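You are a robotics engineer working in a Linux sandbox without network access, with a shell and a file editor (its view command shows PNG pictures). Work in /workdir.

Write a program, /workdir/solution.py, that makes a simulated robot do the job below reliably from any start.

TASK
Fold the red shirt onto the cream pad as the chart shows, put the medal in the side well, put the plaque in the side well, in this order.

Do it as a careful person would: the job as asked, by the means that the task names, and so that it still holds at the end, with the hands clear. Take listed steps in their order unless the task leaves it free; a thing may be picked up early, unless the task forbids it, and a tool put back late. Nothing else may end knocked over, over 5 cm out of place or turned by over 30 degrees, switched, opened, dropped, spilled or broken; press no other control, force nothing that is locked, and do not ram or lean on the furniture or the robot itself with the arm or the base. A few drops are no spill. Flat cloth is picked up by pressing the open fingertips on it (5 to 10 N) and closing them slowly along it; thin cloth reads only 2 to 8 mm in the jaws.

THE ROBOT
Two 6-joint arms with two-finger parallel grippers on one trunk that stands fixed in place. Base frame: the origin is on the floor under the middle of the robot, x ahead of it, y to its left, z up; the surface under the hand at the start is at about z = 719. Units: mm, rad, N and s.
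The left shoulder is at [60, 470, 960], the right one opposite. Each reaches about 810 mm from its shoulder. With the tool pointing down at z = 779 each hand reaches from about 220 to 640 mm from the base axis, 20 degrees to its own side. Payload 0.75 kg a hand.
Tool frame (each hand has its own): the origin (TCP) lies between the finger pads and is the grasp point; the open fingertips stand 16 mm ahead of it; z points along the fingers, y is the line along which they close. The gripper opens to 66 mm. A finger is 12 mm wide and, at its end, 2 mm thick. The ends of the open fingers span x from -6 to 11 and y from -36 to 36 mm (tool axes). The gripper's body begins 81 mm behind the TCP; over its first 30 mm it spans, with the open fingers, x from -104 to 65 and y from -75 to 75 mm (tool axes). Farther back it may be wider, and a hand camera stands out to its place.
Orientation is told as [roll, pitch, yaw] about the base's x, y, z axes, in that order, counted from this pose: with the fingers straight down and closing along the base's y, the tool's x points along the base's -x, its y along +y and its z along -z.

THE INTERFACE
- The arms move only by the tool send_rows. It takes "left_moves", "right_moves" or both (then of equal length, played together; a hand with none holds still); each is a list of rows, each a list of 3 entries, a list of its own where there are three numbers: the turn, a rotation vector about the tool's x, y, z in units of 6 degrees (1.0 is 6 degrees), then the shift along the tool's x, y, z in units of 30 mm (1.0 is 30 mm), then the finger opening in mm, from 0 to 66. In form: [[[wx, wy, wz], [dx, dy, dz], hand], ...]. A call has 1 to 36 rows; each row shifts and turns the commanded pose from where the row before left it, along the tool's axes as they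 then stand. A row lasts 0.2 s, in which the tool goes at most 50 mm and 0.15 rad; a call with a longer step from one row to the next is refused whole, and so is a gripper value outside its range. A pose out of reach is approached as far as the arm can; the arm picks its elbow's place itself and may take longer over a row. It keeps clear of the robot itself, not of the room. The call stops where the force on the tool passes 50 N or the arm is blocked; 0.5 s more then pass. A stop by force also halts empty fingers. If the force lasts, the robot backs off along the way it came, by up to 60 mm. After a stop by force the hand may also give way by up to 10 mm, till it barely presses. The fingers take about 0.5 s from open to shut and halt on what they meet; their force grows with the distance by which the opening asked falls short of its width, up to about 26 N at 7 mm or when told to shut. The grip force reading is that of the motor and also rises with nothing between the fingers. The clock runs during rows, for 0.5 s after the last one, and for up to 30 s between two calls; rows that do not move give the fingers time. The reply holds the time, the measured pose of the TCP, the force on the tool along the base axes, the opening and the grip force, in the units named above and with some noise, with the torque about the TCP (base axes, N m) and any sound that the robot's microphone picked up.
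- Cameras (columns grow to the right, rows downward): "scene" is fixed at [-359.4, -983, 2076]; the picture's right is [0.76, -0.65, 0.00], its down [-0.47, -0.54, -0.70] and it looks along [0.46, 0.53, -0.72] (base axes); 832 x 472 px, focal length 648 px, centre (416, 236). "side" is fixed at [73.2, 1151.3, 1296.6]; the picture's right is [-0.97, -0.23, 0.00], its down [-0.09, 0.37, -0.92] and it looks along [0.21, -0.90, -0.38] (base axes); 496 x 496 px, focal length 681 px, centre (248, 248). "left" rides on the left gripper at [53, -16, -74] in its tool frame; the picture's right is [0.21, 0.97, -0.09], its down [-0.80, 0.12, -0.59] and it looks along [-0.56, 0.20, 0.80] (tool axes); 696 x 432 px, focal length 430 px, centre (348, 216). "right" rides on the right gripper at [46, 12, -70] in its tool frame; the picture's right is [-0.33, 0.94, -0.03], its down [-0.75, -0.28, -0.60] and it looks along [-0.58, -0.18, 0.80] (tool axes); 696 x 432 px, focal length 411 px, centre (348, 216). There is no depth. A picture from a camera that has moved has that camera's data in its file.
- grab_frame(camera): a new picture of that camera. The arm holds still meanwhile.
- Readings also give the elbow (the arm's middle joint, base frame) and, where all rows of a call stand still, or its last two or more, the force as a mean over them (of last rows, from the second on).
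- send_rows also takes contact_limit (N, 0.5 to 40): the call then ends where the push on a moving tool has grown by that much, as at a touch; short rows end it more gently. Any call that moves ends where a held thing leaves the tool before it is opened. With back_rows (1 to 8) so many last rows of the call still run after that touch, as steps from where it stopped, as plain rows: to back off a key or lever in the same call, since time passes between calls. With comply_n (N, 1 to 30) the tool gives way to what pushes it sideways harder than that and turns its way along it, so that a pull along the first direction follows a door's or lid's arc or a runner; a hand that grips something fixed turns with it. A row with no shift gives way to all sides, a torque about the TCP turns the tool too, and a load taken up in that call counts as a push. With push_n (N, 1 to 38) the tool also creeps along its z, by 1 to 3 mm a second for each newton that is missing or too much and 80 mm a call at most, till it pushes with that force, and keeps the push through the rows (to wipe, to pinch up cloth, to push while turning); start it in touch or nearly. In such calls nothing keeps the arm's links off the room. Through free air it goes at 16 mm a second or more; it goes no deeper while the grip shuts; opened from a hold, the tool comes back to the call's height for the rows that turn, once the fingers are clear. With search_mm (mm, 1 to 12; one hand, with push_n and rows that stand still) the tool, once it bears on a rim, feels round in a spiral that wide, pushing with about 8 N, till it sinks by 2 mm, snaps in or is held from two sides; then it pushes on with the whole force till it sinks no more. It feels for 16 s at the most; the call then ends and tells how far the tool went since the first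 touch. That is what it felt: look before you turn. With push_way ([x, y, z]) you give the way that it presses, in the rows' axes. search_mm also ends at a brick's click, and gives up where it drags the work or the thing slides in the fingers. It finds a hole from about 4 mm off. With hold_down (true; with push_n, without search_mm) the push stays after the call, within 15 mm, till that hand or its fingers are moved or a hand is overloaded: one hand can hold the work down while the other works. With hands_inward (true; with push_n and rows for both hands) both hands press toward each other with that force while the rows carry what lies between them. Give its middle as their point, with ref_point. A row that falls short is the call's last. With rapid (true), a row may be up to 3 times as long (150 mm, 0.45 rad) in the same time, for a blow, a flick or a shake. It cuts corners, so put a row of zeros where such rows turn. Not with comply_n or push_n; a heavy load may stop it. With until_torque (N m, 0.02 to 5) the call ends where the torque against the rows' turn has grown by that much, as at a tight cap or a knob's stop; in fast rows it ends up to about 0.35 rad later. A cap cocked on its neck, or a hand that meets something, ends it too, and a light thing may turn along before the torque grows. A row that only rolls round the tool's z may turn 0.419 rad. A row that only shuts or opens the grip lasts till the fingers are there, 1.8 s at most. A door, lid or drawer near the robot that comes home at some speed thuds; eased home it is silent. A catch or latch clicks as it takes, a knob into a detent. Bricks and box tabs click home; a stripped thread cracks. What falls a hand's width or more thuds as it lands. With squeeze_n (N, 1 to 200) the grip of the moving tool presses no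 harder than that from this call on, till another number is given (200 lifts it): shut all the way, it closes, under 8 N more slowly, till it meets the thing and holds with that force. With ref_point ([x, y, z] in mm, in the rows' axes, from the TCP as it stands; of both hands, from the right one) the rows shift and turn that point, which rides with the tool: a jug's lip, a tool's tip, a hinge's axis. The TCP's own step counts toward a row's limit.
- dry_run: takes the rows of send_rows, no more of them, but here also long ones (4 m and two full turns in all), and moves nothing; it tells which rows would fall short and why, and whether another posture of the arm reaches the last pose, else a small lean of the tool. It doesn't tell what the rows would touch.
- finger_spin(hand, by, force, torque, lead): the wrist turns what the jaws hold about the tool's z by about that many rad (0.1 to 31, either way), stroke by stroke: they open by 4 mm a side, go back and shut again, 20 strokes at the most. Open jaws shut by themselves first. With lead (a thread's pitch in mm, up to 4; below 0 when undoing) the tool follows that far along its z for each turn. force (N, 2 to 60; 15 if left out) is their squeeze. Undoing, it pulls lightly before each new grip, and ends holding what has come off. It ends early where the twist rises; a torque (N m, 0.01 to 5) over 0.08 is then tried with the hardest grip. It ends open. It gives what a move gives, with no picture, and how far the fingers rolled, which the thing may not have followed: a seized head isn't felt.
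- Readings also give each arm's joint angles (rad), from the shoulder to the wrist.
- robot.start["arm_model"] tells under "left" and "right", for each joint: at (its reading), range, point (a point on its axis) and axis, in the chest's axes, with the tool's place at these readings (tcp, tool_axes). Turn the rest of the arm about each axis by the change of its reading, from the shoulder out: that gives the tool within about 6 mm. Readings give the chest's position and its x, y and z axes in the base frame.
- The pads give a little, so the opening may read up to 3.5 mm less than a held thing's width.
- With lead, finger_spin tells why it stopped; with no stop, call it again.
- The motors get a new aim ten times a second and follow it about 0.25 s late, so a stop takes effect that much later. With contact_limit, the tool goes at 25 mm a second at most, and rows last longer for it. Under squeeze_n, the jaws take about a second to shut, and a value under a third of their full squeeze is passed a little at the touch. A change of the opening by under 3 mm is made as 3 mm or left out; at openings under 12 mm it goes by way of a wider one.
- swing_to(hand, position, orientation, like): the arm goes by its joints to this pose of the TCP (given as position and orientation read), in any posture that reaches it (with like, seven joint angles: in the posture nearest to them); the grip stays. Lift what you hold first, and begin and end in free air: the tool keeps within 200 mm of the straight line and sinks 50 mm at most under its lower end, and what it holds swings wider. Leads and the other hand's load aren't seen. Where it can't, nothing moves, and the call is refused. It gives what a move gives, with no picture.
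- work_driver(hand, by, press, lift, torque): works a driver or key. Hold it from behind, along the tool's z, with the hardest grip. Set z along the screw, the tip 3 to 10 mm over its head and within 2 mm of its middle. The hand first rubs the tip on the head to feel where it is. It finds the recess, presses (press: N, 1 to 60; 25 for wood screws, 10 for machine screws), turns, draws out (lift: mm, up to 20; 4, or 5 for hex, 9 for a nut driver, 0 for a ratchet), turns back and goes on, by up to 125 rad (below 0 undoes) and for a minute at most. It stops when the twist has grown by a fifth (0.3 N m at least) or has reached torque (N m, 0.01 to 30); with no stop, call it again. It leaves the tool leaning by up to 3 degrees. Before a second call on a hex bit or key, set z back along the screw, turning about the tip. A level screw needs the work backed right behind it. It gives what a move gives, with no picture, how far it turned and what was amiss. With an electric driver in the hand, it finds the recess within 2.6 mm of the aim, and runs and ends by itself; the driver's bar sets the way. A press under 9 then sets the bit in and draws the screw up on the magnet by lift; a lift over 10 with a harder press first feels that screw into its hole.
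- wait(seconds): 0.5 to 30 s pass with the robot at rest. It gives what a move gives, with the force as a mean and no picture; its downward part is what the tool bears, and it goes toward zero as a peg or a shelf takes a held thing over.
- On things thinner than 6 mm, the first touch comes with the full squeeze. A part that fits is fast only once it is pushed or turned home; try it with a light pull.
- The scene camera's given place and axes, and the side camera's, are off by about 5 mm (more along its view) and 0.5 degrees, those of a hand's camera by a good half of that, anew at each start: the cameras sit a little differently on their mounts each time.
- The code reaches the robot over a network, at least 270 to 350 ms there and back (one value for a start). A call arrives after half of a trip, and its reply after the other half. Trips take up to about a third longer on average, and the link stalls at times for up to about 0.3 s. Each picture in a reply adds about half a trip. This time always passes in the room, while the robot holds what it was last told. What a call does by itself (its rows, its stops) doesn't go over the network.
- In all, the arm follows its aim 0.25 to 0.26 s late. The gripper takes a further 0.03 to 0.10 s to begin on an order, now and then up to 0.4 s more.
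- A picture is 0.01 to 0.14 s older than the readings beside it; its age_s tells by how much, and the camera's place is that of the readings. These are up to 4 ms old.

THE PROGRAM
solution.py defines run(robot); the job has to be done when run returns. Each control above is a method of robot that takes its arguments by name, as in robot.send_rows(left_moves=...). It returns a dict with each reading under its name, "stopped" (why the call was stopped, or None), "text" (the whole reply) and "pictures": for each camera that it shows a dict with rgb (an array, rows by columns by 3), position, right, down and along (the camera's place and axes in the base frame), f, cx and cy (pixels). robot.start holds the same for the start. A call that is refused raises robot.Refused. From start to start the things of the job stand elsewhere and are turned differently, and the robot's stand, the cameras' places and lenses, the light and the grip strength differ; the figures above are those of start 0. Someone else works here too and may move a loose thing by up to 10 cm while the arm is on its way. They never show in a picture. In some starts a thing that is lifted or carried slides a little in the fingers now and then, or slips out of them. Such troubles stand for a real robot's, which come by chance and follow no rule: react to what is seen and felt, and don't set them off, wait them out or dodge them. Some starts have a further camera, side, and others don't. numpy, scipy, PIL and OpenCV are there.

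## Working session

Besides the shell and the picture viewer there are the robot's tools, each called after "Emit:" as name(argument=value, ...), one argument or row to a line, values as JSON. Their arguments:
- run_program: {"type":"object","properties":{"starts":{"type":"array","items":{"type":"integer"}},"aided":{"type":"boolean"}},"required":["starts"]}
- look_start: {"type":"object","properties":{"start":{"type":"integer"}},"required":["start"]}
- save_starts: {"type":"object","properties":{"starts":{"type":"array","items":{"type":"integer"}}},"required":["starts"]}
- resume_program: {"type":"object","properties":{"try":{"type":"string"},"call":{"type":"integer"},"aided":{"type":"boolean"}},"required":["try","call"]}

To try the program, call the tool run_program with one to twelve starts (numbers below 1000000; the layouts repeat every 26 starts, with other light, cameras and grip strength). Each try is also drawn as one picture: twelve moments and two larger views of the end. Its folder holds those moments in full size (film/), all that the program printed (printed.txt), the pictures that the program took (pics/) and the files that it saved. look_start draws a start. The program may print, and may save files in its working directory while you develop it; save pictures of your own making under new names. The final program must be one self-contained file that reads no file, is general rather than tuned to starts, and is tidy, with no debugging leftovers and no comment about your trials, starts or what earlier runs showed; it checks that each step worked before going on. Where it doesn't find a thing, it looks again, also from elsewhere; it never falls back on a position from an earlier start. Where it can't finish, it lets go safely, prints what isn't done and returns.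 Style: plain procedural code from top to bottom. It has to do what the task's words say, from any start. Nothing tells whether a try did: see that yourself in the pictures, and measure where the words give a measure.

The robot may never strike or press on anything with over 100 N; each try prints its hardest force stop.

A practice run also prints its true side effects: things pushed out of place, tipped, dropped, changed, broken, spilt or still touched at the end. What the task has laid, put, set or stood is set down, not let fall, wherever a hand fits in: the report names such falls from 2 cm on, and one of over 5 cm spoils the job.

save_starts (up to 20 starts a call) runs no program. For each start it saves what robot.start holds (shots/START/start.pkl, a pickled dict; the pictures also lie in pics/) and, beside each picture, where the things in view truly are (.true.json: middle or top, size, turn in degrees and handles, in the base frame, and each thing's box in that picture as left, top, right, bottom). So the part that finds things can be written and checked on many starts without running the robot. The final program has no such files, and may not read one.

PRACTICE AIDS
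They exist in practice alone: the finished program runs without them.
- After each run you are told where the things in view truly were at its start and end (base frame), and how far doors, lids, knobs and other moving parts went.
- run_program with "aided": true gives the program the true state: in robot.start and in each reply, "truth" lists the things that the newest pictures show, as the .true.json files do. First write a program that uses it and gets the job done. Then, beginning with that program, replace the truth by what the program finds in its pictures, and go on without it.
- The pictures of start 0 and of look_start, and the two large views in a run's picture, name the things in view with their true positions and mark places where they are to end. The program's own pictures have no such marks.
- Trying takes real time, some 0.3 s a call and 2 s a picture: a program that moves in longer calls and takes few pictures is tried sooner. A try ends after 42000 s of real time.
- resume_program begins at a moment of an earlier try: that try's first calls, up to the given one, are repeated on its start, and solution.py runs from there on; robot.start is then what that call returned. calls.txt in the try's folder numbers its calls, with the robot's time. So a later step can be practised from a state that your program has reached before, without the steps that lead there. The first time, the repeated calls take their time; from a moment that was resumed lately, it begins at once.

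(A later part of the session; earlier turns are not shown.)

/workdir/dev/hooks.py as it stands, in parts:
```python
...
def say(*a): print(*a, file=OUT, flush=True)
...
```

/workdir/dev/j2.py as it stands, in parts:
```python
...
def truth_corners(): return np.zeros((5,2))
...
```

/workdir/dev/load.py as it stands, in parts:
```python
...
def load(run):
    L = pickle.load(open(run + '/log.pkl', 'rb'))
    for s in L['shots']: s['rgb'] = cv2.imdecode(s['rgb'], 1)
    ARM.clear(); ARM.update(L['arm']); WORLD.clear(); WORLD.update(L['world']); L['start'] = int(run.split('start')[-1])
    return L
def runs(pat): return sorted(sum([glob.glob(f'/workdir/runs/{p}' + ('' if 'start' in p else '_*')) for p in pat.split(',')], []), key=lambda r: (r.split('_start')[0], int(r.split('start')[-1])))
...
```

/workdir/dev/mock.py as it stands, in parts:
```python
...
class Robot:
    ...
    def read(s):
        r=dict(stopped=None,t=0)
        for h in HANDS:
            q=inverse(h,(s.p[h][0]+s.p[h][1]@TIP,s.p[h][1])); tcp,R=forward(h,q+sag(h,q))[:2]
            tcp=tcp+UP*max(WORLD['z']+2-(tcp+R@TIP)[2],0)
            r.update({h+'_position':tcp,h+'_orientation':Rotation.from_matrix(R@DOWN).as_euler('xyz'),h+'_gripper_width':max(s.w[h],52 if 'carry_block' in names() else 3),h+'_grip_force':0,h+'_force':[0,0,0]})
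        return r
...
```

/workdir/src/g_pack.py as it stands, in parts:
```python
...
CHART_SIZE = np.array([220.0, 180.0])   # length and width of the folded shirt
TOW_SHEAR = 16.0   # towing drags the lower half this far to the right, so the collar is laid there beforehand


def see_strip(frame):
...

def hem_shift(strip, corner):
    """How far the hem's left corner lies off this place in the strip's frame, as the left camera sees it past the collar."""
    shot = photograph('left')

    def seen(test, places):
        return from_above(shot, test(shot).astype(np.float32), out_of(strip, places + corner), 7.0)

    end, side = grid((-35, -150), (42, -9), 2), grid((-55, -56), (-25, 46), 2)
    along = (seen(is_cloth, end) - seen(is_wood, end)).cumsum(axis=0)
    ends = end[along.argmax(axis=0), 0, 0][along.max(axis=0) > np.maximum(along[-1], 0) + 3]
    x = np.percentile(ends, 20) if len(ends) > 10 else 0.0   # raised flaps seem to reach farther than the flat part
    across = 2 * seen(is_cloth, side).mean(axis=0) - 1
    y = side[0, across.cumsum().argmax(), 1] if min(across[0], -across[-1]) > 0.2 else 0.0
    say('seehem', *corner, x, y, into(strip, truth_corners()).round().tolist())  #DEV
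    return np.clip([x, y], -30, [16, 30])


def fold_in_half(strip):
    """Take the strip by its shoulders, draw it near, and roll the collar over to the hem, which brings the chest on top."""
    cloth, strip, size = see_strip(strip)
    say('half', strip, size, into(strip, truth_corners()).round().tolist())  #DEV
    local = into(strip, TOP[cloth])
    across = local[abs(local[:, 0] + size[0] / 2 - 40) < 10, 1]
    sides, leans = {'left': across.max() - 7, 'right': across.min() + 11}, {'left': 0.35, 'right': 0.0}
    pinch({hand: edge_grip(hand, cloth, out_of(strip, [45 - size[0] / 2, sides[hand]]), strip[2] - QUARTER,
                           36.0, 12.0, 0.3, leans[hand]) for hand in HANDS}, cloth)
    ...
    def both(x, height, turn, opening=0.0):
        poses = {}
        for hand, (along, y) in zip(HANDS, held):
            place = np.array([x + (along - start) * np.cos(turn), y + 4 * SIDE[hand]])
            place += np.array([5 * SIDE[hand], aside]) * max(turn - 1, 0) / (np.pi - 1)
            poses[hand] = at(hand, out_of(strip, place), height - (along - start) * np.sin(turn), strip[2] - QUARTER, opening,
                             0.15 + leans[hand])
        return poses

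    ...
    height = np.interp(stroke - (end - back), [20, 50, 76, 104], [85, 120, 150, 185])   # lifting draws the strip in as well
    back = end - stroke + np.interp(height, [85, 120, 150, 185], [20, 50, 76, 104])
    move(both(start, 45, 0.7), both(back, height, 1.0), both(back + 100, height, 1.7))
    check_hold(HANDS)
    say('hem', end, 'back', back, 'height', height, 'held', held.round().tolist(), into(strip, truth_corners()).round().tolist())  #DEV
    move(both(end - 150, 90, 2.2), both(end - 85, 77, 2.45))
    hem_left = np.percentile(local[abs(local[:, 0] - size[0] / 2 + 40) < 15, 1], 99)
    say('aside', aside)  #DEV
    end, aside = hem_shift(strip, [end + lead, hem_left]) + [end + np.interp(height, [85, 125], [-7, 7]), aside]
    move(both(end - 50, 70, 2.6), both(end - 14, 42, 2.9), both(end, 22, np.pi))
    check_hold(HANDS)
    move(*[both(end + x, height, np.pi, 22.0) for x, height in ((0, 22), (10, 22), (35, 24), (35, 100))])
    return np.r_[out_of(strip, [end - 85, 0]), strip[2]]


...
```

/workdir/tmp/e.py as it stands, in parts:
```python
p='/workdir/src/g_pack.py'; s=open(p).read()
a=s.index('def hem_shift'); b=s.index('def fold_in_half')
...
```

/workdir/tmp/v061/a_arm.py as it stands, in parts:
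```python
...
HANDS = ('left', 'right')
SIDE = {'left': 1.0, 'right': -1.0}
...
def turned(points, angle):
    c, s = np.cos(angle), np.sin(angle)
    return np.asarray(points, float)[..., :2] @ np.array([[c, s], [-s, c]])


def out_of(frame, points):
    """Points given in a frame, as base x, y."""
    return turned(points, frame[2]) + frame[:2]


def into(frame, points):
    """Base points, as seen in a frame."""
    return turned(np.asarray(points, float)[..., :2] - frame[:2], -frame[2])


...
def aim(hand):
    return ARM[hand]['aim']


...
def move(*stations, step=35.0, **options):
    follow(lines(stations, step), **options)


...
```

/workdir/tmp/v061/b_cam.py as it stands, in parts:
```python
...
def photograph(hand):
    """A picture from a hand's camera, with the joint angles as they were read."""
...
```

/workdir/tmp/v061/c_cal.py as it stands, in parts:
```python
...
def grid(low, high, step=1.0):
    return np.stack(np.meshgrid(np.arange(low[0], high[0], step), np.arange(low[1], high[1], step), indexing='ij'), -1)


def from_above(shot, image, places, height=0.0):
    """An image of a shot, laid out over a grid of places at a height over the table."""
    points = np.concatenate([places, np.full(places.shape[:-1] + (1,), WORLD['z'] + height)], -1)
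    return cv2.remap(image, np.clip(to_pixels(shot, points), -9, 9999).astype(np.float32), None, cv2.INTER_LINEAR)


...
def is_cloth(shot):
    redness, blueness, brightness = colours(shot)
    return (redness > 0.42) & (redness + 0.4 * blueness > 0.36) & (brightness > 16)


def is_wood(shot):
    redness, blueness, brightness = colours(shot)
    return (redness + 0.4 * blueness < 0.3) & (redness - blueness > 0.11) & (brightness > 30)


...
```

View /workdir/tmp/m1.png

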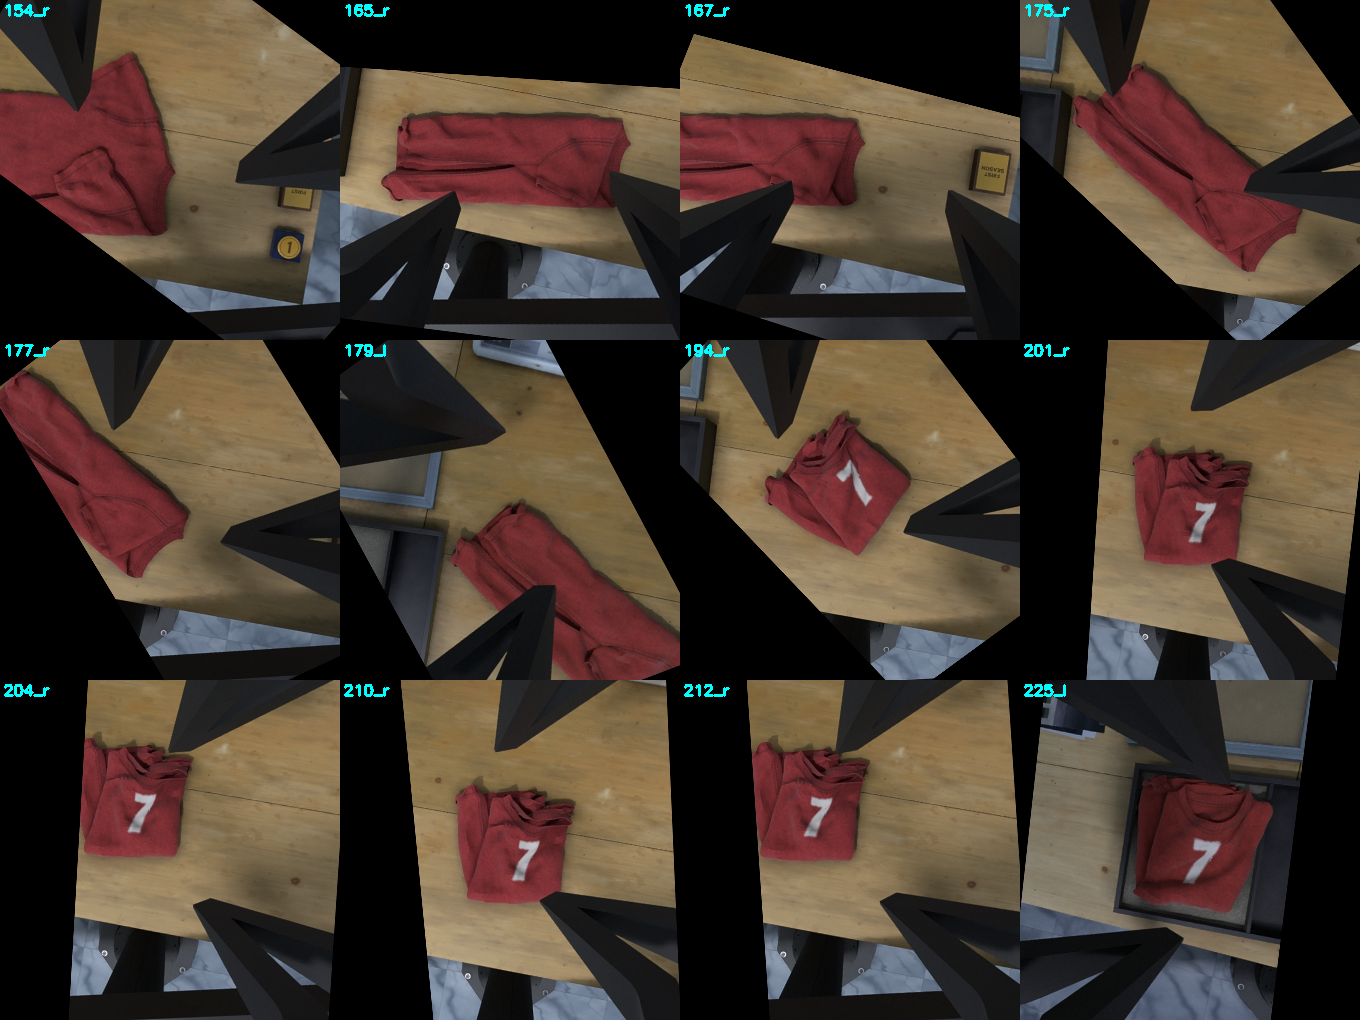

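View /workdir/runs/080_start4206/pics/189_left.png

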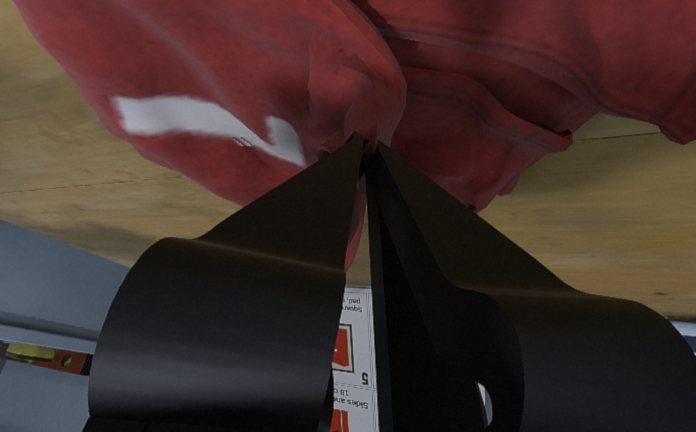

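```bash
cd /workdir && cat src/b_cam.py; cat > dev/hem.py <<'E'
import glob,sys,json,cv2,numpy as np
ims=[]
for a in sys.argv[1:]:
  for r in sorted(glob.glob('/workdir/runs/'+a+'*')):
    fs=sorted(glob.glob(r+'/pics/*t.png')); Z=[json.load(open(f[:-3]+'json'))['position'][2] for f in fs]
    n=[int(f.split('/')[-1][:3]) for f in fs]
    k=[i for i in range(2,len(fs)) if n[i]>150 and 'left' in fs[i] and Z[i]<1000 and Z[i-1]<1000 and Z[i-2]<1000 and n[i]-n[i-1]>3][0]
    im=cv2.resize(cv2.imread(fs[k]),None,fx=.48,fy=.48,interpolation=cv2.INTER_AREA); im=(255*(im/255.)**.7).astype(np.uint8)[:170]
    cv2.putText(im,r.split('start')[-1]+' #%d'%n[k],(3,160),0,.5,(255,255,0),2); ims.append(im)
while len(ims)%4: ims.append(ims[0]*0)
cv2.imwrite('/workdir/tmp/m.png',np.vstack([np.hstack(ims[i:i+4]) for i in range(0,len(ims),4)]))
E
python3 dev/hem.py 079 080
```

```text
# ---------------------------------------------------------------- cameras

SRGB_TOE = 14.0   # added to a pixel's value, it makes a colour cast a plain factor


def camera_axes(picture):
    return np.array([picture['right'], picture['down'], picture['along']], float).T


def begin(robot):
    STATE.update(robot=robot, readings=robot.start)
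    WORLD.clear()
    WORLD['z'] = TABLE_Z
    for hand in HANDS:
        picture = robot.start['pictures'].get(hand) or robot.grab_frame(camera=hand)['pictures'][hand]
        point, R = read_pose(hand)
        ARM[hand] = dict(error=np.zeros(12), mount=(R.T @ (picture['position'] - point), R.T @ camera_axes(picture)))
        synchronise(hand, 66.0)


def photograph(hand):
    """A picture from a hand's camera, with the joint angles as they were read."""
    shot = dict(STATE['robot'].grab_frame(camera=hand)['pictures'][hand], hand=hand)
    offset, axes = ARM[hand]['mount']
    R = Rotation.from_matrix(camera_axes(shot) @ axes.T).as_matrix()
    shot['q'] = inverse(hand, (shot['position'] - R @ offset, R))
    return shot


def viewpoint(hand, xy, distance, wide=None):
    """Pose that shows a place between the fingers, from as straight above as the arm allows.

    wide is the direction along which the picture's long side should lie.
    """
    offset, axes = ARM[hand]['mount']
    ray, way, roll = unit(axes @ [0, -0.12, 1]), bearing(hand, xy), inverse(hand, aim(hand))[5]
    for tilt in np.arange(0, 1.2, 0.06):
        sight, options = tool_axes(0, tilt, way)[:, 2], []
        for yaw in np.arange(-3.1, 3.1, 0.15):
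            R = tool_axes(way + yaw)
            R = rot(unit(np.cross(R @ ray, sight)) * np.arccos(R @ ray @ sight)) @ R
            pose = over(xy) - sight * distance - R @ offset, R, 66.0
            q = inverse(hand, pose)
            askew = 0 if wide is None else abs(wrap(heading(R @ axes[:, 0]) - wide, np.pi))
            if feasible(hand, pose) and askew < 0.2 + tilt:
                options.append((askew + 0.05 * abs(q[5] - roll), pose))
        if options:
            return min(options, key=lambda option: option[0])[1]
    raise Trouble('a place cannot be looked at')


def hover(hand, pose, height):
    """The pose, open and drawn up so that the camera shows where its fingertips were."""
    ray = pose[1] @ ARM[hand]['mount'][1] @ [0, -0.3, 1]
    point = pose[0] + height * np.r_[ray[:2] / min(ray[2], -0.7), 1]
    return within_reach(hand, (np.maximum(point, [DECK[0] + 60, -np.inf, 0]), pose[1], 66.0))
```

View /workdir/tmp/m.png

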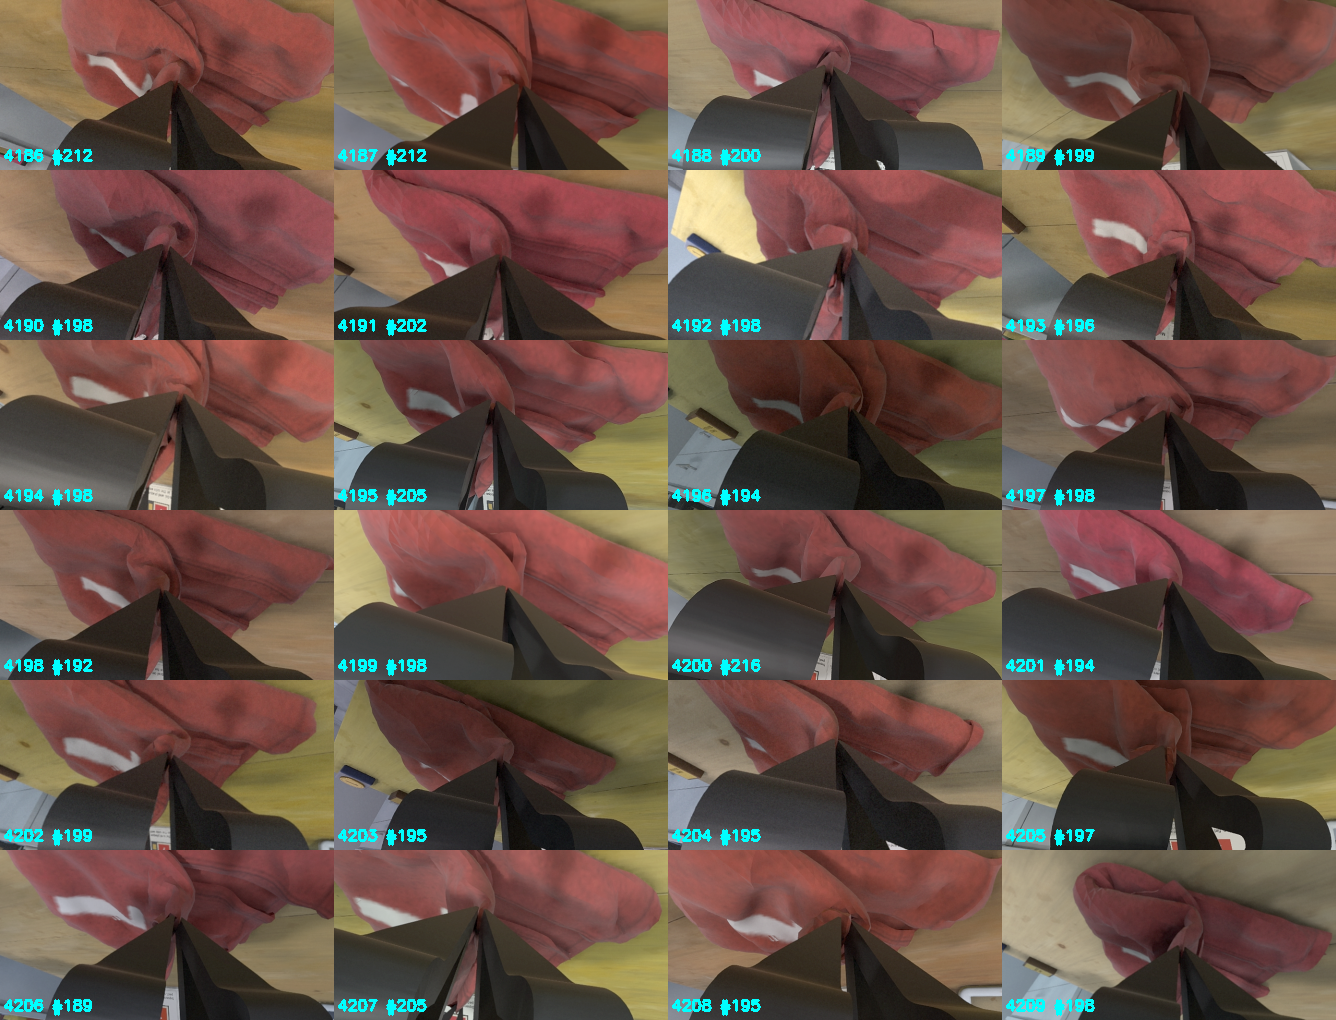

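```bash
cd /workdir && cat dev/load.py; cat > dev/w4.py <<'E'
exec(open('/workdir/dev/load.py').read())
import re
rows=[]; f=lambda k:np.array([float(v) for v in k.split()])
for a in sys.argv[1:]:
  for r in runs(a):
    T=open((r if r.startswith('/') else '/workdir/runs/'+r)+'/out.txt').read()
    if '\nonpad' not in T or '\nseehem' not in T: continue
    last=lambda k,i=-1: np.array(eval(re.findall('\n'+k+r' .*?(\[\[.*\]\])',T)[i])); ny=lambda t:t[4,1]-t[:2,1].mean(); nx=lambda t:t[:2,0].mean()-t[4,0]
    sh=[float(v) for v in re.findall(r'\nseehem (.*?) \[\[',T)[-1].split()]
    m=re.findall(r'\nhem ([-\d.]+) back ([-\d.]+) height ([-\d.]+) held (\[\[.*?\]\])',T)[-1]; held=np.array(eval(m[3]))
    t0,t1,t2,t3,t4=last('half'),last('seehem'),last('square',0),last('packet'),last('onpad')
    hs=re.findall(r'\nheld \[(.*?)\] start \[(.*?)\]',T)[-1]
    rows.append([int(r.split('start')[-1]),sh[2],sh[3],t1[:2,1].mean()-t0[:2,1].mean(),t1[:2,0].mean()-sh[0],float(m[2]),held[0,0]-held[1,0],ny(t0),ny(t2)-ny(t0),ny(t3)-ny(t2),ny(t4)-ny(t3),ny(t4)-ny(t0),nx(t2),nx(t3),nx(t4),*f(hs[0]),*f(hs[1]),T.count('\nsquare')])
print(*['%5s'%k for k in 'start sx sy ty tx h d ny0 S2 dS3 dS4 S4 n2 n3 n4 hx hy stx sty nsq'.split()])
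for r in rows: print(*['%5.0f'%v for v in r])
R=np.array(rows); print(*['%5.0f'%v for v in R.mean(0)]); print(*['%5.1f'%v for v in R.std(0)])
for k in (8,10,11,14): print(*['%5.2f'%v for v in np.corrcoef(R.T)[k]])
E
python3 dev/w4.py 059 060 061 074 076
```

```text
import glob, pickle, sys, time, json
for f in sorted(glob.glob('/workdir/src/*.py')): exec(compile(open(f).read(), f, 'exec'))
np.set_printoptions(precision=1, suppress=True, linewidth=200)
def load(run):
    L = pickle.load(open(run + '/log.pkl', 'rb'))
    for s in L['shots']: s['rgb'] = cv2.imdecode(s['rgb'], 1)
    ARM.clear(); ARM.update(L['arm']); WORLD.clear(); WORLD.update(L['world']); L['start'] = int(run.split('start')[-1])
    return L
def runs(pat): return sorted(sum([glob.glob(f'/workdir/runs/{p}' + ('' if 'start' in p else '_*')) for p in pat.split(',')], []), key=lambda r: (r.split('_start')[0], int(r.split('start')[-1])))
def label(im, t): cv2.putText(im, str(t), (4, 16), 0, 0.55, (0, 255, 255), 2, cv2.LINE_AA); return im
def montage(ims, c, name='/workdir/tmp/m.png'):
    ims = list(ims)
    while len(ims) % c: ims.append(0 * ims[0])
    cv2.imwrite(name, np.vstack([np.hstack(ims[i:i + c]) for i in range(0, len(ims), c)])[:, :, ::-1])
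def loadcal(r):
    L=load(r); A,W=pickle.load(open(r+'/cal.pkl','rb')); ARM.update(A); WORLD.update(W); return L
class Map:
    def __init__(s,shots,lo,hi,step,height=0):
        s.P=grid(lo,hi,step); s.hi=s.P[-1,-1]; s.step=step; a=0; w=1e-6
        for sh in shots:
            k=from_above(sh,ARM[sh['hand']]['clear'].astype(np.float32),s.P,height)[...,None]
            a=a+k*from_above(sh,(sh['rgb']/ARM[sh['hand']]['cast']).astype(np.float32),s.P,height); w=w+k
        s.im=(255*np.clip(a/w/200,0,1)**.8).astype(np.uint8)[::-1,::-1].copy()
    def px(s,p): return np.round((s.hi-np.asarray(p,float)[...,:2])/s.step)[...,::-1].astype(np.int32)
    def poly(s,p,c=(0,255,255),closed=True): cv2.polylines(s.im,[s.px(p).reshape(-1,1,2).copy()],closed,c,1,cv2.LINE_AA); return s
    def dots(s,ps,c=(0,255,0),r=2):
        for p in s.px(np.atleast_2d(ps)): cv2.circle(s.im,tuple(int(v) for v in p),r,c,-1)
        return s
    def lab(s,t): return label(s.im,t)
def groups(L,pat):
    import re
    G=[]; last=None
    for s in L['shots']:
        if '_cloth/look' in s['stage']:
            if last is None or last['stage']!=s['stage'] or s['n']-last['n']>4: G.append([])
            G[-1].append(s); last=s
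        else: last=None
    return [g for g in G if re.search(pat,g[0]['stage'])]
def tc(g):
    t=g[-1]['truth']['red shirt']; return np.array(t['own_corners']+[t['neck']])[:,:2]Traceback (most recent call last):
  File "/workdir/dev/w4.py", line 9, in <module>
    sh=[float(v) for v in re.findall(r'\nseehem (.*?) \[\[',T)[-1].split()]
        ~~~~~^^^
ValueError: could not convert string to float: '['
```

```bash
cd /workdir && ls runs | cut -d_ -f1 | uniq -c | tail -26 | tr '\n' ' '; python3 dev/w4.py 061 074 076
```

```text
     12 055      12 056      12 057       1 058      12 059      12 060      12 061      12 062      12 063       1 064       1 065      12 066       1 067       1 068       1 069       1 070       1 071       1 072       1 073       5 074       1 075      12 076      12 077       1 078      12 079      12 080 Traceback (most recent call last):
  File "/workdir/dev/w4.py", line 9, in <module>
    sh=[float(v) for v in re.findall(r'\nseehem (.*?) \[\[',T)[-1].split()]
        ~~~~~^^^
ValueError: could not convert string to float: '[-2'
```

```bash
cd /workdir && grep -h seehem runs/061_start47[12]/out.txt runs/074*/out.txt runs/076_start3484/out.txt runs/060*/out.txt | cut -c1-100 | head -12
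```

```text
seehem 123.86856878966157 76.5055927861111 [-2  0] [ 1. -1.] [ 1. -1.] [[125.0, 16.0], [112.0, 0.0],
seehem 65.39571449597669 81.11314523643242 [ 14 -14] [ 0.55 -0.59] [ 1. -1.] [[66.0, 7.0], [52.0, -1
seehem 35.788111292166754 78.98057590806627 -7.0 10 [[35.0, 51.0], [16.0, 24.0], [-97.0, -21.0], [-1
seehem 17.801024324112248 80.08279261272693 -1.3999999999999986 -20 [[22.0, 1.0], [23.0, -35.0], [-1
seehem 81.39999999999999 72.95068638804104 11.0 -6 [[103.0, 40.0], [78.0, 5.0], [-58.0, 96.0], [-47.
seehem 55.695601911828405 80.17703514032233 1.0 12 [[67.0, 57.0], [45.0, -5.0], [-82.0, -4.0], [-95.
seehem 40.145051290696266 82.48919628963503 -4.599999999999998 -20 [[38.0, 5.0], [37.0, -41.0], [-86
seehem 92.99447860092253 80.77958402962534 5.0 -14 [[108.0, 19.0], [99.0, -33.0], [-65.0, 20.0], [-4
seehem 64.87303780740426 -80.89021901266288 [ 7 -8] 1247.2607 [[66.0, 17.0], [64.0, -24.0], [-59.0, 
seehem 73.50900340040896 -74.50091119181513 [13 -2] 921.08887 [[75.0, 18.0], [64.0, -14.0], [-49.0, 
seehem 77.43160299175197 -80.99269909953591 [13  4] 673.8545 [[75.0, 20.0], [78.0, -23.0], [-35.0, 8
seehem 31.48432407578499 -80.31130476712279 [ 1 52] 775.6299 [[38.0, 40.0], [29.0, 4.0], [-99.0, 11.
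```

```bash
cd /workdir && sed -i "s/T)\[-1\].split()\]/T)[-1].replace('[',' ').replace(']',' ').split()]/" dev/w4.py && python3 dev/w4.py 061 074 076
```

```text
start    sx    sy    ty    tx     h     d   ny0    S2   dS3   dS4    S4    n2    n3    n4    hx    hy   stx   sty   nsq
  471    -2     0     4    -5    87    -2     6   -25    -1    24    -2   -12   -10     1   -85    70    16  -294     2
  472    14   -14   -20    -6    90    18   -18   -18     0    33    14    -6   -12    -2   -87    87    16  -453     2
  473    -2    22    20    -6   113    15     1    -2    -1     8     6    18    21    22   -79    83   -20  -429     2
  478    10     0     1     7   125    13    12   -28    -6    23   -10    29    28    31   -87    83  -191  -517     3
  480     8   -16   -23     1   115    15   -26    -6    -4    24    14     6     7    13   -75    76    -6  -460     2
  481     8    12     9     9   106    27   -12    -8    -7    19     4    10    12    17   -80    82   -34  -427     2
  482    18     2    -2    11    85     6    -6   -22     0    21    -1    36    -0     8   -84    69    10  -399     2
  483    16    10    12    -2    85    11    -4   -24    -2    21    -5     7     8    14   -86    77    13  -332     2
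  486    14   -16   -22     1    89    12    -0   -16    -0    26    10    39    30    -5   -84    83   -63  -422     3
  487    10     4    12    15   112    13    -6   -18    -8    27     2    29    30    34   -84    80   -28  -365     3
  488    10     0    -5    -0    85    10    20   -10    -8    23     4    -1    -4     6   -78    86   -65  -350     3
  490    16     2     2    -1    85    10    -1   -16     1    18     2    -2    -2    -2   -85    71     9  -303     2
 3386    -7    10    24   -10   104    20    -3   -50     6    16   -26    33   -11    -2   -84    72    -5  -539     2
 3397    -1   -20   -24     5    85    24   -21   -34    -1    30    -5    19    20    19   -82    63  -109  -543     2
 3438     1    12    10     0    85    19    -4   -44    -1    30   -15    57    57    12   -83    69   -21  -542     2
 3464    -5   -20   -25    -3    93    18   -10   -19    -4    22    -0     4     4    12   -88    74     2  -555     2
  422    -3    10     0    -2    85    27    -3   -20     0    46    27    54    52    -8   -75    79    13  -519     2
 3418     1    16    12     7   116     8    -5    -2    -1    16    13    -4    -6     0   -88    73   -25  -433     2
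 3484     5   -14   -16    11    85    12   -16   -14    -3    20     2    28    28    32   -81    81    -7  -379     3
 3486    -3    -8    -8    -5   104    12    -9   -32    -4    18   -18     2     1    12   -83    76    -3  -413     2
 3490    11   -10   -10    11    95     4   -10   -28    -1    28    -1    40    -2     7   -82    76     8  -544     2
 3491    11    18    18     6    85    16   -20   -16    -1    30    12    12    12    24   -88    75    11  -539     2
 3493    -7     2    -2    -1    85    14   -34   -13     0    23    10    10     4    -4   -78    69   -68  -383     3
 3495    -1    24    24   -10    92    22    -8   -28    -2    32     4   -16   -14    -6   -88    82   -32  -394     2
 3500    -3     4     1    -9    85    16   -26   -29    -4    22   -10   -20   -23   -10   -92    74   -34  -419     3
 3501    -9    -6   -12    -7    85    34    -1   -22    -0    44    22    32    32     8   -76    79  -101  -509     2
 3504     9   -16   -14    -1    85    -2     4   -28    -2    14   -17    31    -8    -2   -90    85   -65  -349     3
 3508    -3    18    16     1    85    22    -2   -22    -5    26     0     6     2    10   -90    77  -162  -416     3
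 2080     4     1    -1     1    94    15    -7   -21    -2    24     1    16     9     9   -84    77   -34  -437     2
1493.5   8.0  13.0  14.9   6.9  12.2   8.1  11.4  11.0   3.0   8.0  11.9  20.0  19.3  12.1   4.5   5.9  52.4  77.6   0.5
-0.40  0.23  0.08 -0.09  0.27  0.24 -0.06 -0.07  1.00 -0.36 -0.18  0.71 -0.29  0.00  0.14  0.29  0.33  0.07  0.32  0.09
 0.04 -0.16 -0.06 -0.17 -0.09 -0.37  0.57 -0.10 -0.18  0.08  1.00  0.53  0.28  0.42 -0.16  0.27  0.02 -0.09 -0.40 -0.14
-0.29  0.06  0.04 -0.17  0.10 -0.08  0.33 -0.17  0.71 -0.03  0.53  1.00 -0.02  0.27 -0.10  0.45  0.21  0.09 -0.03 -0.13
-0.09  0.19 -0.03  0.03  0.60  0.40  0.05  0.03  0.14 -0.47 -0.16 -0.10  0.21  0.43  1.00  0.13  0.08 -0.20 -0.15  0.09
```

```bash
cd /workdir && grep -n "def from_above" -A14 src/c_cal.py; grep -n "def is_cloth" -A8 src/c_cal.py; grep -n "def at\b\|def at(" -A12 src/a_arm.py; grep -n "def raised" -A5 src/a_arm.py; cat dev/res.sh; cat dev/build.sh; ls dev; grep -n "fold_in_half" runs/076_start3484/out.txt | cut -c1-220
```

```text
28:def from_above(shot, image, places, height=0.0):
29-    """An image of a shot, laid out over a grid of places at a height over the table."""
30-    points = np.concatenate([places, np.full(places.shape[:-1] + (1,), WORLD['z'] + height)], -1)
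31-    return cv2.remap(image, np.clip(to_pixels(shot, points), -9, 9999).astype(np.float32), None, cv2.INTER_LINEAR)
32-
33-
34-def colours(shot):
35-    """Redness, blueness and brightness of every pixel."""
36-    balanced = np.maximum((shot['rgb'] + SRGB_TOE) / ARM[shot['hand']]['cast'] - SRGB_TOE, 0).astype(np.float32)
37-    red, green, blue = cv2.split(cv2.GaussianBlur(balanced, (0, 0), 0.9) + 4)
38-    return np.log(red / green), np.log(blue / green), np.maximum(np.maximum(red, green), blue)
39-
40-
41-def is_cloth(shot):
42-    redness, blueness, brightness = colours(shot)
41:def is_cloth(shot):
42-    redness, blueness, brightness = colours(shot)
43-    return (redness > 0.42) & (redness + 0.4 * blueness > 0.36) & (brightness > 16)
44-
45-
46-def is_wood(shot):
47-    redness, blueness, brightness = colours(shot)
48-    return (redness + 0.4 * blueness < 0.3) & (redness - blueness > 0.11) & (brightness > 30)
49-
184:def at(hand, xy, height, yaw, opening=0.0, lean=0.2):
185-    """Pose at a height over the table."""
186-    way = bearing(hand, xy)
187-    yaw = way + np.clip(wrap(yaw - way), -2.85, 2.85)
188-    return within_reach(hand, (over(xy, height), tool_axes(yaw, lean, way), opening))
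189-
190-
191-def level(hand, xy, yaw, opening, slack=0.8, lean=0.15):
192-    """Pose with both fingertips on the table, its yaw as near to the wish as the reach allows."""
193-    options = sorted(itertools.product(np.arange(-0.6, 0.95, 0.04), np.arange(-1.1, 1.11, 0.1)),
194-                     key=lambda option: abs(option[0] - lean) + 0.3 * abs(option[1]) + 9 * max(abs(option[1]) - slack, 0))
195-    way = bearing(hand, xy)
196-    for short, (tilt, turn) in itertools.product(range(0, 50, 7), options):
204:def raised(pose, height, opening=None):
205-    return pose[0] + height * UP, pose[1], pose[2] if opening is None else opening
206-
207-
208-# ---------------------------------------------------------------- moving
209-
cd /workdir; sh dev/build.sh; cat $1 >> solution.py; echo "RUN,NN='$2',$3" >> solution.py
cd /workdir; cat $(ls src/*.py | grep -v z_run) ${1:-src/z_run.py} dev/hooks.py > solution.py; python3 -m py_compile solution.py && python3 -m pyflakes solution.py 2>/dev/null; wc -l solution.py
ba.py
ba2.py
ba3.py
ba4.py
ba5.py
build.sh
build2.sh
col.py
col2.py
e.sh
e1.py
e10.py
e11.py
e12.py
e2.py
e3.py
e4.py
e5.py
e6.py
e7.py
e8.py
e9.py
ed.py
end.py
f1.py
f10.py
f11.py
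f12.py
f13.py
f14.py
f2.py
f3.py
f4.py
f5.py
f6.py
f7.py
f8.py
f9.py
fake.py
fb.py
fin.py
final.sh
g.py
g2.py
h.py
hem.py
hooks.py
i.py
j.py
j2.py
j3.py
j4.py
j5.py
k.py
l.py
lay.py
lib0.py
lib1.py
lib2.py
load.py
m.py
mock.py
mont.py
n.py
o.py
p.py
pre.py
q.py
r.py
raw.py
res.sh
s.py
u.py
v.py
vis.py
w.py
w.sh
w2.py
w3.py
w4.py
x.py
y.py
y2.py
z.py
165:#146 t276 r1969 fold_in_half/see_strip/see_cloth/shoot_cloth/look/swing | r [448 -59 350] e[ 2  0 -1] F[-3 -5 -2] w65.7 | l [330 420 281] e[0 0 3] F[2 0 0] w0.0 
166:#147 shot 47 right fold_in_half/see_strip/see_cloth/shoot_cloth/look S [[559,155,736],[599,116,735],[332,-95,739],[417,-134,737],[351,-205,721]] top 744
167:#148 t278 r1973 fold_in_half/see_strip/see_cloth/shoot_cloth/look/swing | r [ 363 -183  355] e[0 2 2] F[2 3 0] w65.7 
168:#149 shot 48 right fold_in_half/see_strip/see_cloth/shoot_cloth/look S [[559,155,736],[599,116,735],[332,-95,739],[417,-134,737],[351,-205,721]] top 744
170:#150 t282 r1977 fold_in_half/pinch/swing | l [224 -96 114] e[-6  1 -1] F[-1  4 -1] w65.7 | r [ 384 -196  114] e[-1  0 -1] F[0 0 1] w65.7 
171:#151 shot 49 left fold_in_half/pinch/cloth_shift S [[559,155,736],[599,116,735],[332,-95,739],[417,-134,737],[351,-205,721]] top 744
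173:#152 shot 50 right fold_in_half/pinch/cloth_shift S [[559,155,736],[599,116,735],[332,-95,739],[417,-134,737],[351,-205,721]] top 744
175:#153 t285 r1981 fold_in_half/pinch/touch_down/move | l [ 290 -127   22] e[-2  5 -6] F[-2  6  1] w47.9 | r [ 415 -237   28] e[0 1 0] F[1 0 1] w47.9 
176:#154 t287 r1995 fold_in_half/pinch/touch_down/move | l [ 293 -137    6] e[ 1 -4  6] F[-2  6  2] w47.9 | r [ 415 -237    3] e[1 0 6] F[-4 -3 12] w47.1 
177:#155 t288 r2038 fold_in_half/pinch | l [ 295 -139    8] e[ 3 -6  9] F[-4  6  3] w1.5 | r [ 419 -234    2] e[4 3 6] F[-1  1 12] w3.4 
178:#156 t291 r2102 fold_in_half/move | l [ 305 -123   82] e[ 4 -3  3] F[ 3 -5 -1] w1.5 | r [ 435 -222   90] e[-2 -1 -2] F[-3 -2  0] w3.4 
180:#157 t293 r2145 fold_in_half/move | l [393  -6  76] e[ 1 -3  3] F[ 2 -4 -2] w1.5 | r [528 -99  82] e[-2  1  1] F[-6 -3  0] w3.4 
182:#158 shot 51 left fold_in_half/hem_shift S [[513,62,736],[550,24,735],[411,-77,727],[478,-101,735],[468,-64,809]] top 821
184:#159 t295 r2209 fold_in_half/move | l [460  54  28] e[ 1 -4  6] F[-1  1  2] w1.5 | r [595 -39  22] e[-1  0  0] F[-3 -2  2] w3.0 
185:#160 t303 r2351 fold_in_half/move | l [481  82 103] e[ 1 -4  3] F[-1  0 -2] w21.7 | r [618 -12  97] e[ 1 -1 -3] F[ 0  0 -2] w22.0 
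```

```bash
cd /workdir && python3 - <<'E'
s=open('src/g_pack.py').read()
a=s.index("def hem_shift"); b=s.index("def fold_in_half")
s=s[:a]+'''def hem_shift(strip, corner):
    """How far the hem's left corner lies off this place in the strip's frame, as the left camera sees it past the collar."""
    def seen(mask, places):
        return from_above(shot, mask.astype(np.float32), out_of(strip, places + corner), 7.0)

    end, side = grid((-35, -150), (42, -9), 2), grid((-55, -66), (-25, 52), 2)
    for edge_out_of_view in (False, True):
        if edge_out_of_view:
            move({hand: (aim(hand)[0] + [*turned([0, 35], strip[2]), 10], *aim(hand)[1:]) for hand in HANDS})
        shot = photograph('left')
        cloth = is_cloth(shot)
        across = (seen(cloth, side) - seen(~cloth, side)).mean(axis=0).cumsum()
        say('across', edge_out_of_view, side[0, across.argmax(), 1], across.max(), across[-1])  #DEV
        if across.max() > across[-1] + 2:
            break
    y = side[0, across.argmax(), 1] if across.max() > 2 else 0.0
    along = (seen(cloth, end) - seen(is_wood(shot), end)).cumsum(axis=0)
    ends = end[along.argmax(axis=0), 0, 0][along.max(axis=0) > np.maximum(along[-1], 0) + 3]
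    x = np.percentile(ends, 20) if len(ends) > 10 else 0.0   # raised flaps seem to reach farther than the flat part
    say('seehem', *corner, x, y, into(strip, truth_corners()).round().tolist())  #DEV
    return np.clip([x, y], [-30, -40], [16, 40])


'''+s[b:]
s=s.replace("place += np.array([5 * SIDE[hand], aside]) * max","place += np.array([TOW_SKEW * SIDE[hand], aside]) * max")
s=s.replace("[85, 125], [-7, 7]","[85, 125], [-10, 3]")
s=s.replace("so the collar is laid there beforehand\n","so the collar is laid there beforehand\nTOW_SKEW = 9.0     # it also draws the left shoulder back and the right one ahead\n")
open('src/g_pack.py','w').write(s)
E
grep -n "def move" -A32 src/a_arm.py; sh dev/build.sh
```

```text
308:def move(*stations, step=35.0, **options):
309-    follow(lines(stations, step), **options)
310-
311-
312-def rest(hand):
313-    return np.array([330, 420 * SIDE[hand], 1000.0]), tool_axes(-0.2 * SIDE[hand]), aim(hand)[2]
314-
315-
316-def swing(goals):
317-    """Go through free air by the joints, in an order that keeps the arms apart."""
318-    def clearance(legs):
319-        now, gaps = {hand: inverse(hand, aim(hand)) for hand in HANDS}, []
320-        for leg in legs:
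321-            then = {**now, **{hand: inverse(hand, pose) for hand, pose in leg.items()}}
322-            gaps += [arm_gap({hand: now[hand] + (then[hand] - now[hand]) * t for hand in HANDS})
323-                     for t in np.linspace(0, 1, 15)]
324-            now = then
325-        return min(min(gaps) - min(30, gaps[0] - 3, gaps[-1] - 3 if len(goals) == 2 else 30), 0)
326-
327-    singly = [{hand: pose} for hand, pose in goals.items()]
328-    orders = [[goals], singly, singly[::-1]]
329-    empty = [hand for hand in HANDS if aim(hand)[2] > 0 or width(hand) < 0.4]
330-    orders += [[{hand: rest(hand)}] + legs for hand in empty for legs in (singly, singly[::-1])]
331-    orders += [[{hand: rest(hand) for hand in empty}, goals]] if empty else []
332-    for leg in next((legs for legs in orders if clearance(legs) == 0), None) or max(orders, key=clearance):
333-        ends = {hand: (inverse(hand, aim(hand)), inverse(hand, pose)) for hand, pose in leg.items()}
334-        count = 1 + int(max(np.max(np.abs(b - a) / [0.12, 0.12, 0.12, 0.2, 0.2, 0.3]) for a, b in ends.values()))
335-        paths = {hand: [] for hand in leg}
336-        for hand, (a, b) in ends.items():
337-            floor, ARM[hand]['trim'] = min(aim(hand)[0][2], leg[hand][0][2]), np.zeros(3)
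338-            for t in np.arange(1, count + 1) / count:
339-                point, R = pose_at(hand, a + (b - a) * t)
340-                paths[hand].append((point + max(floor - point[2], 0) * UP, R, leg[hand][2]))
1574 solution.py
```

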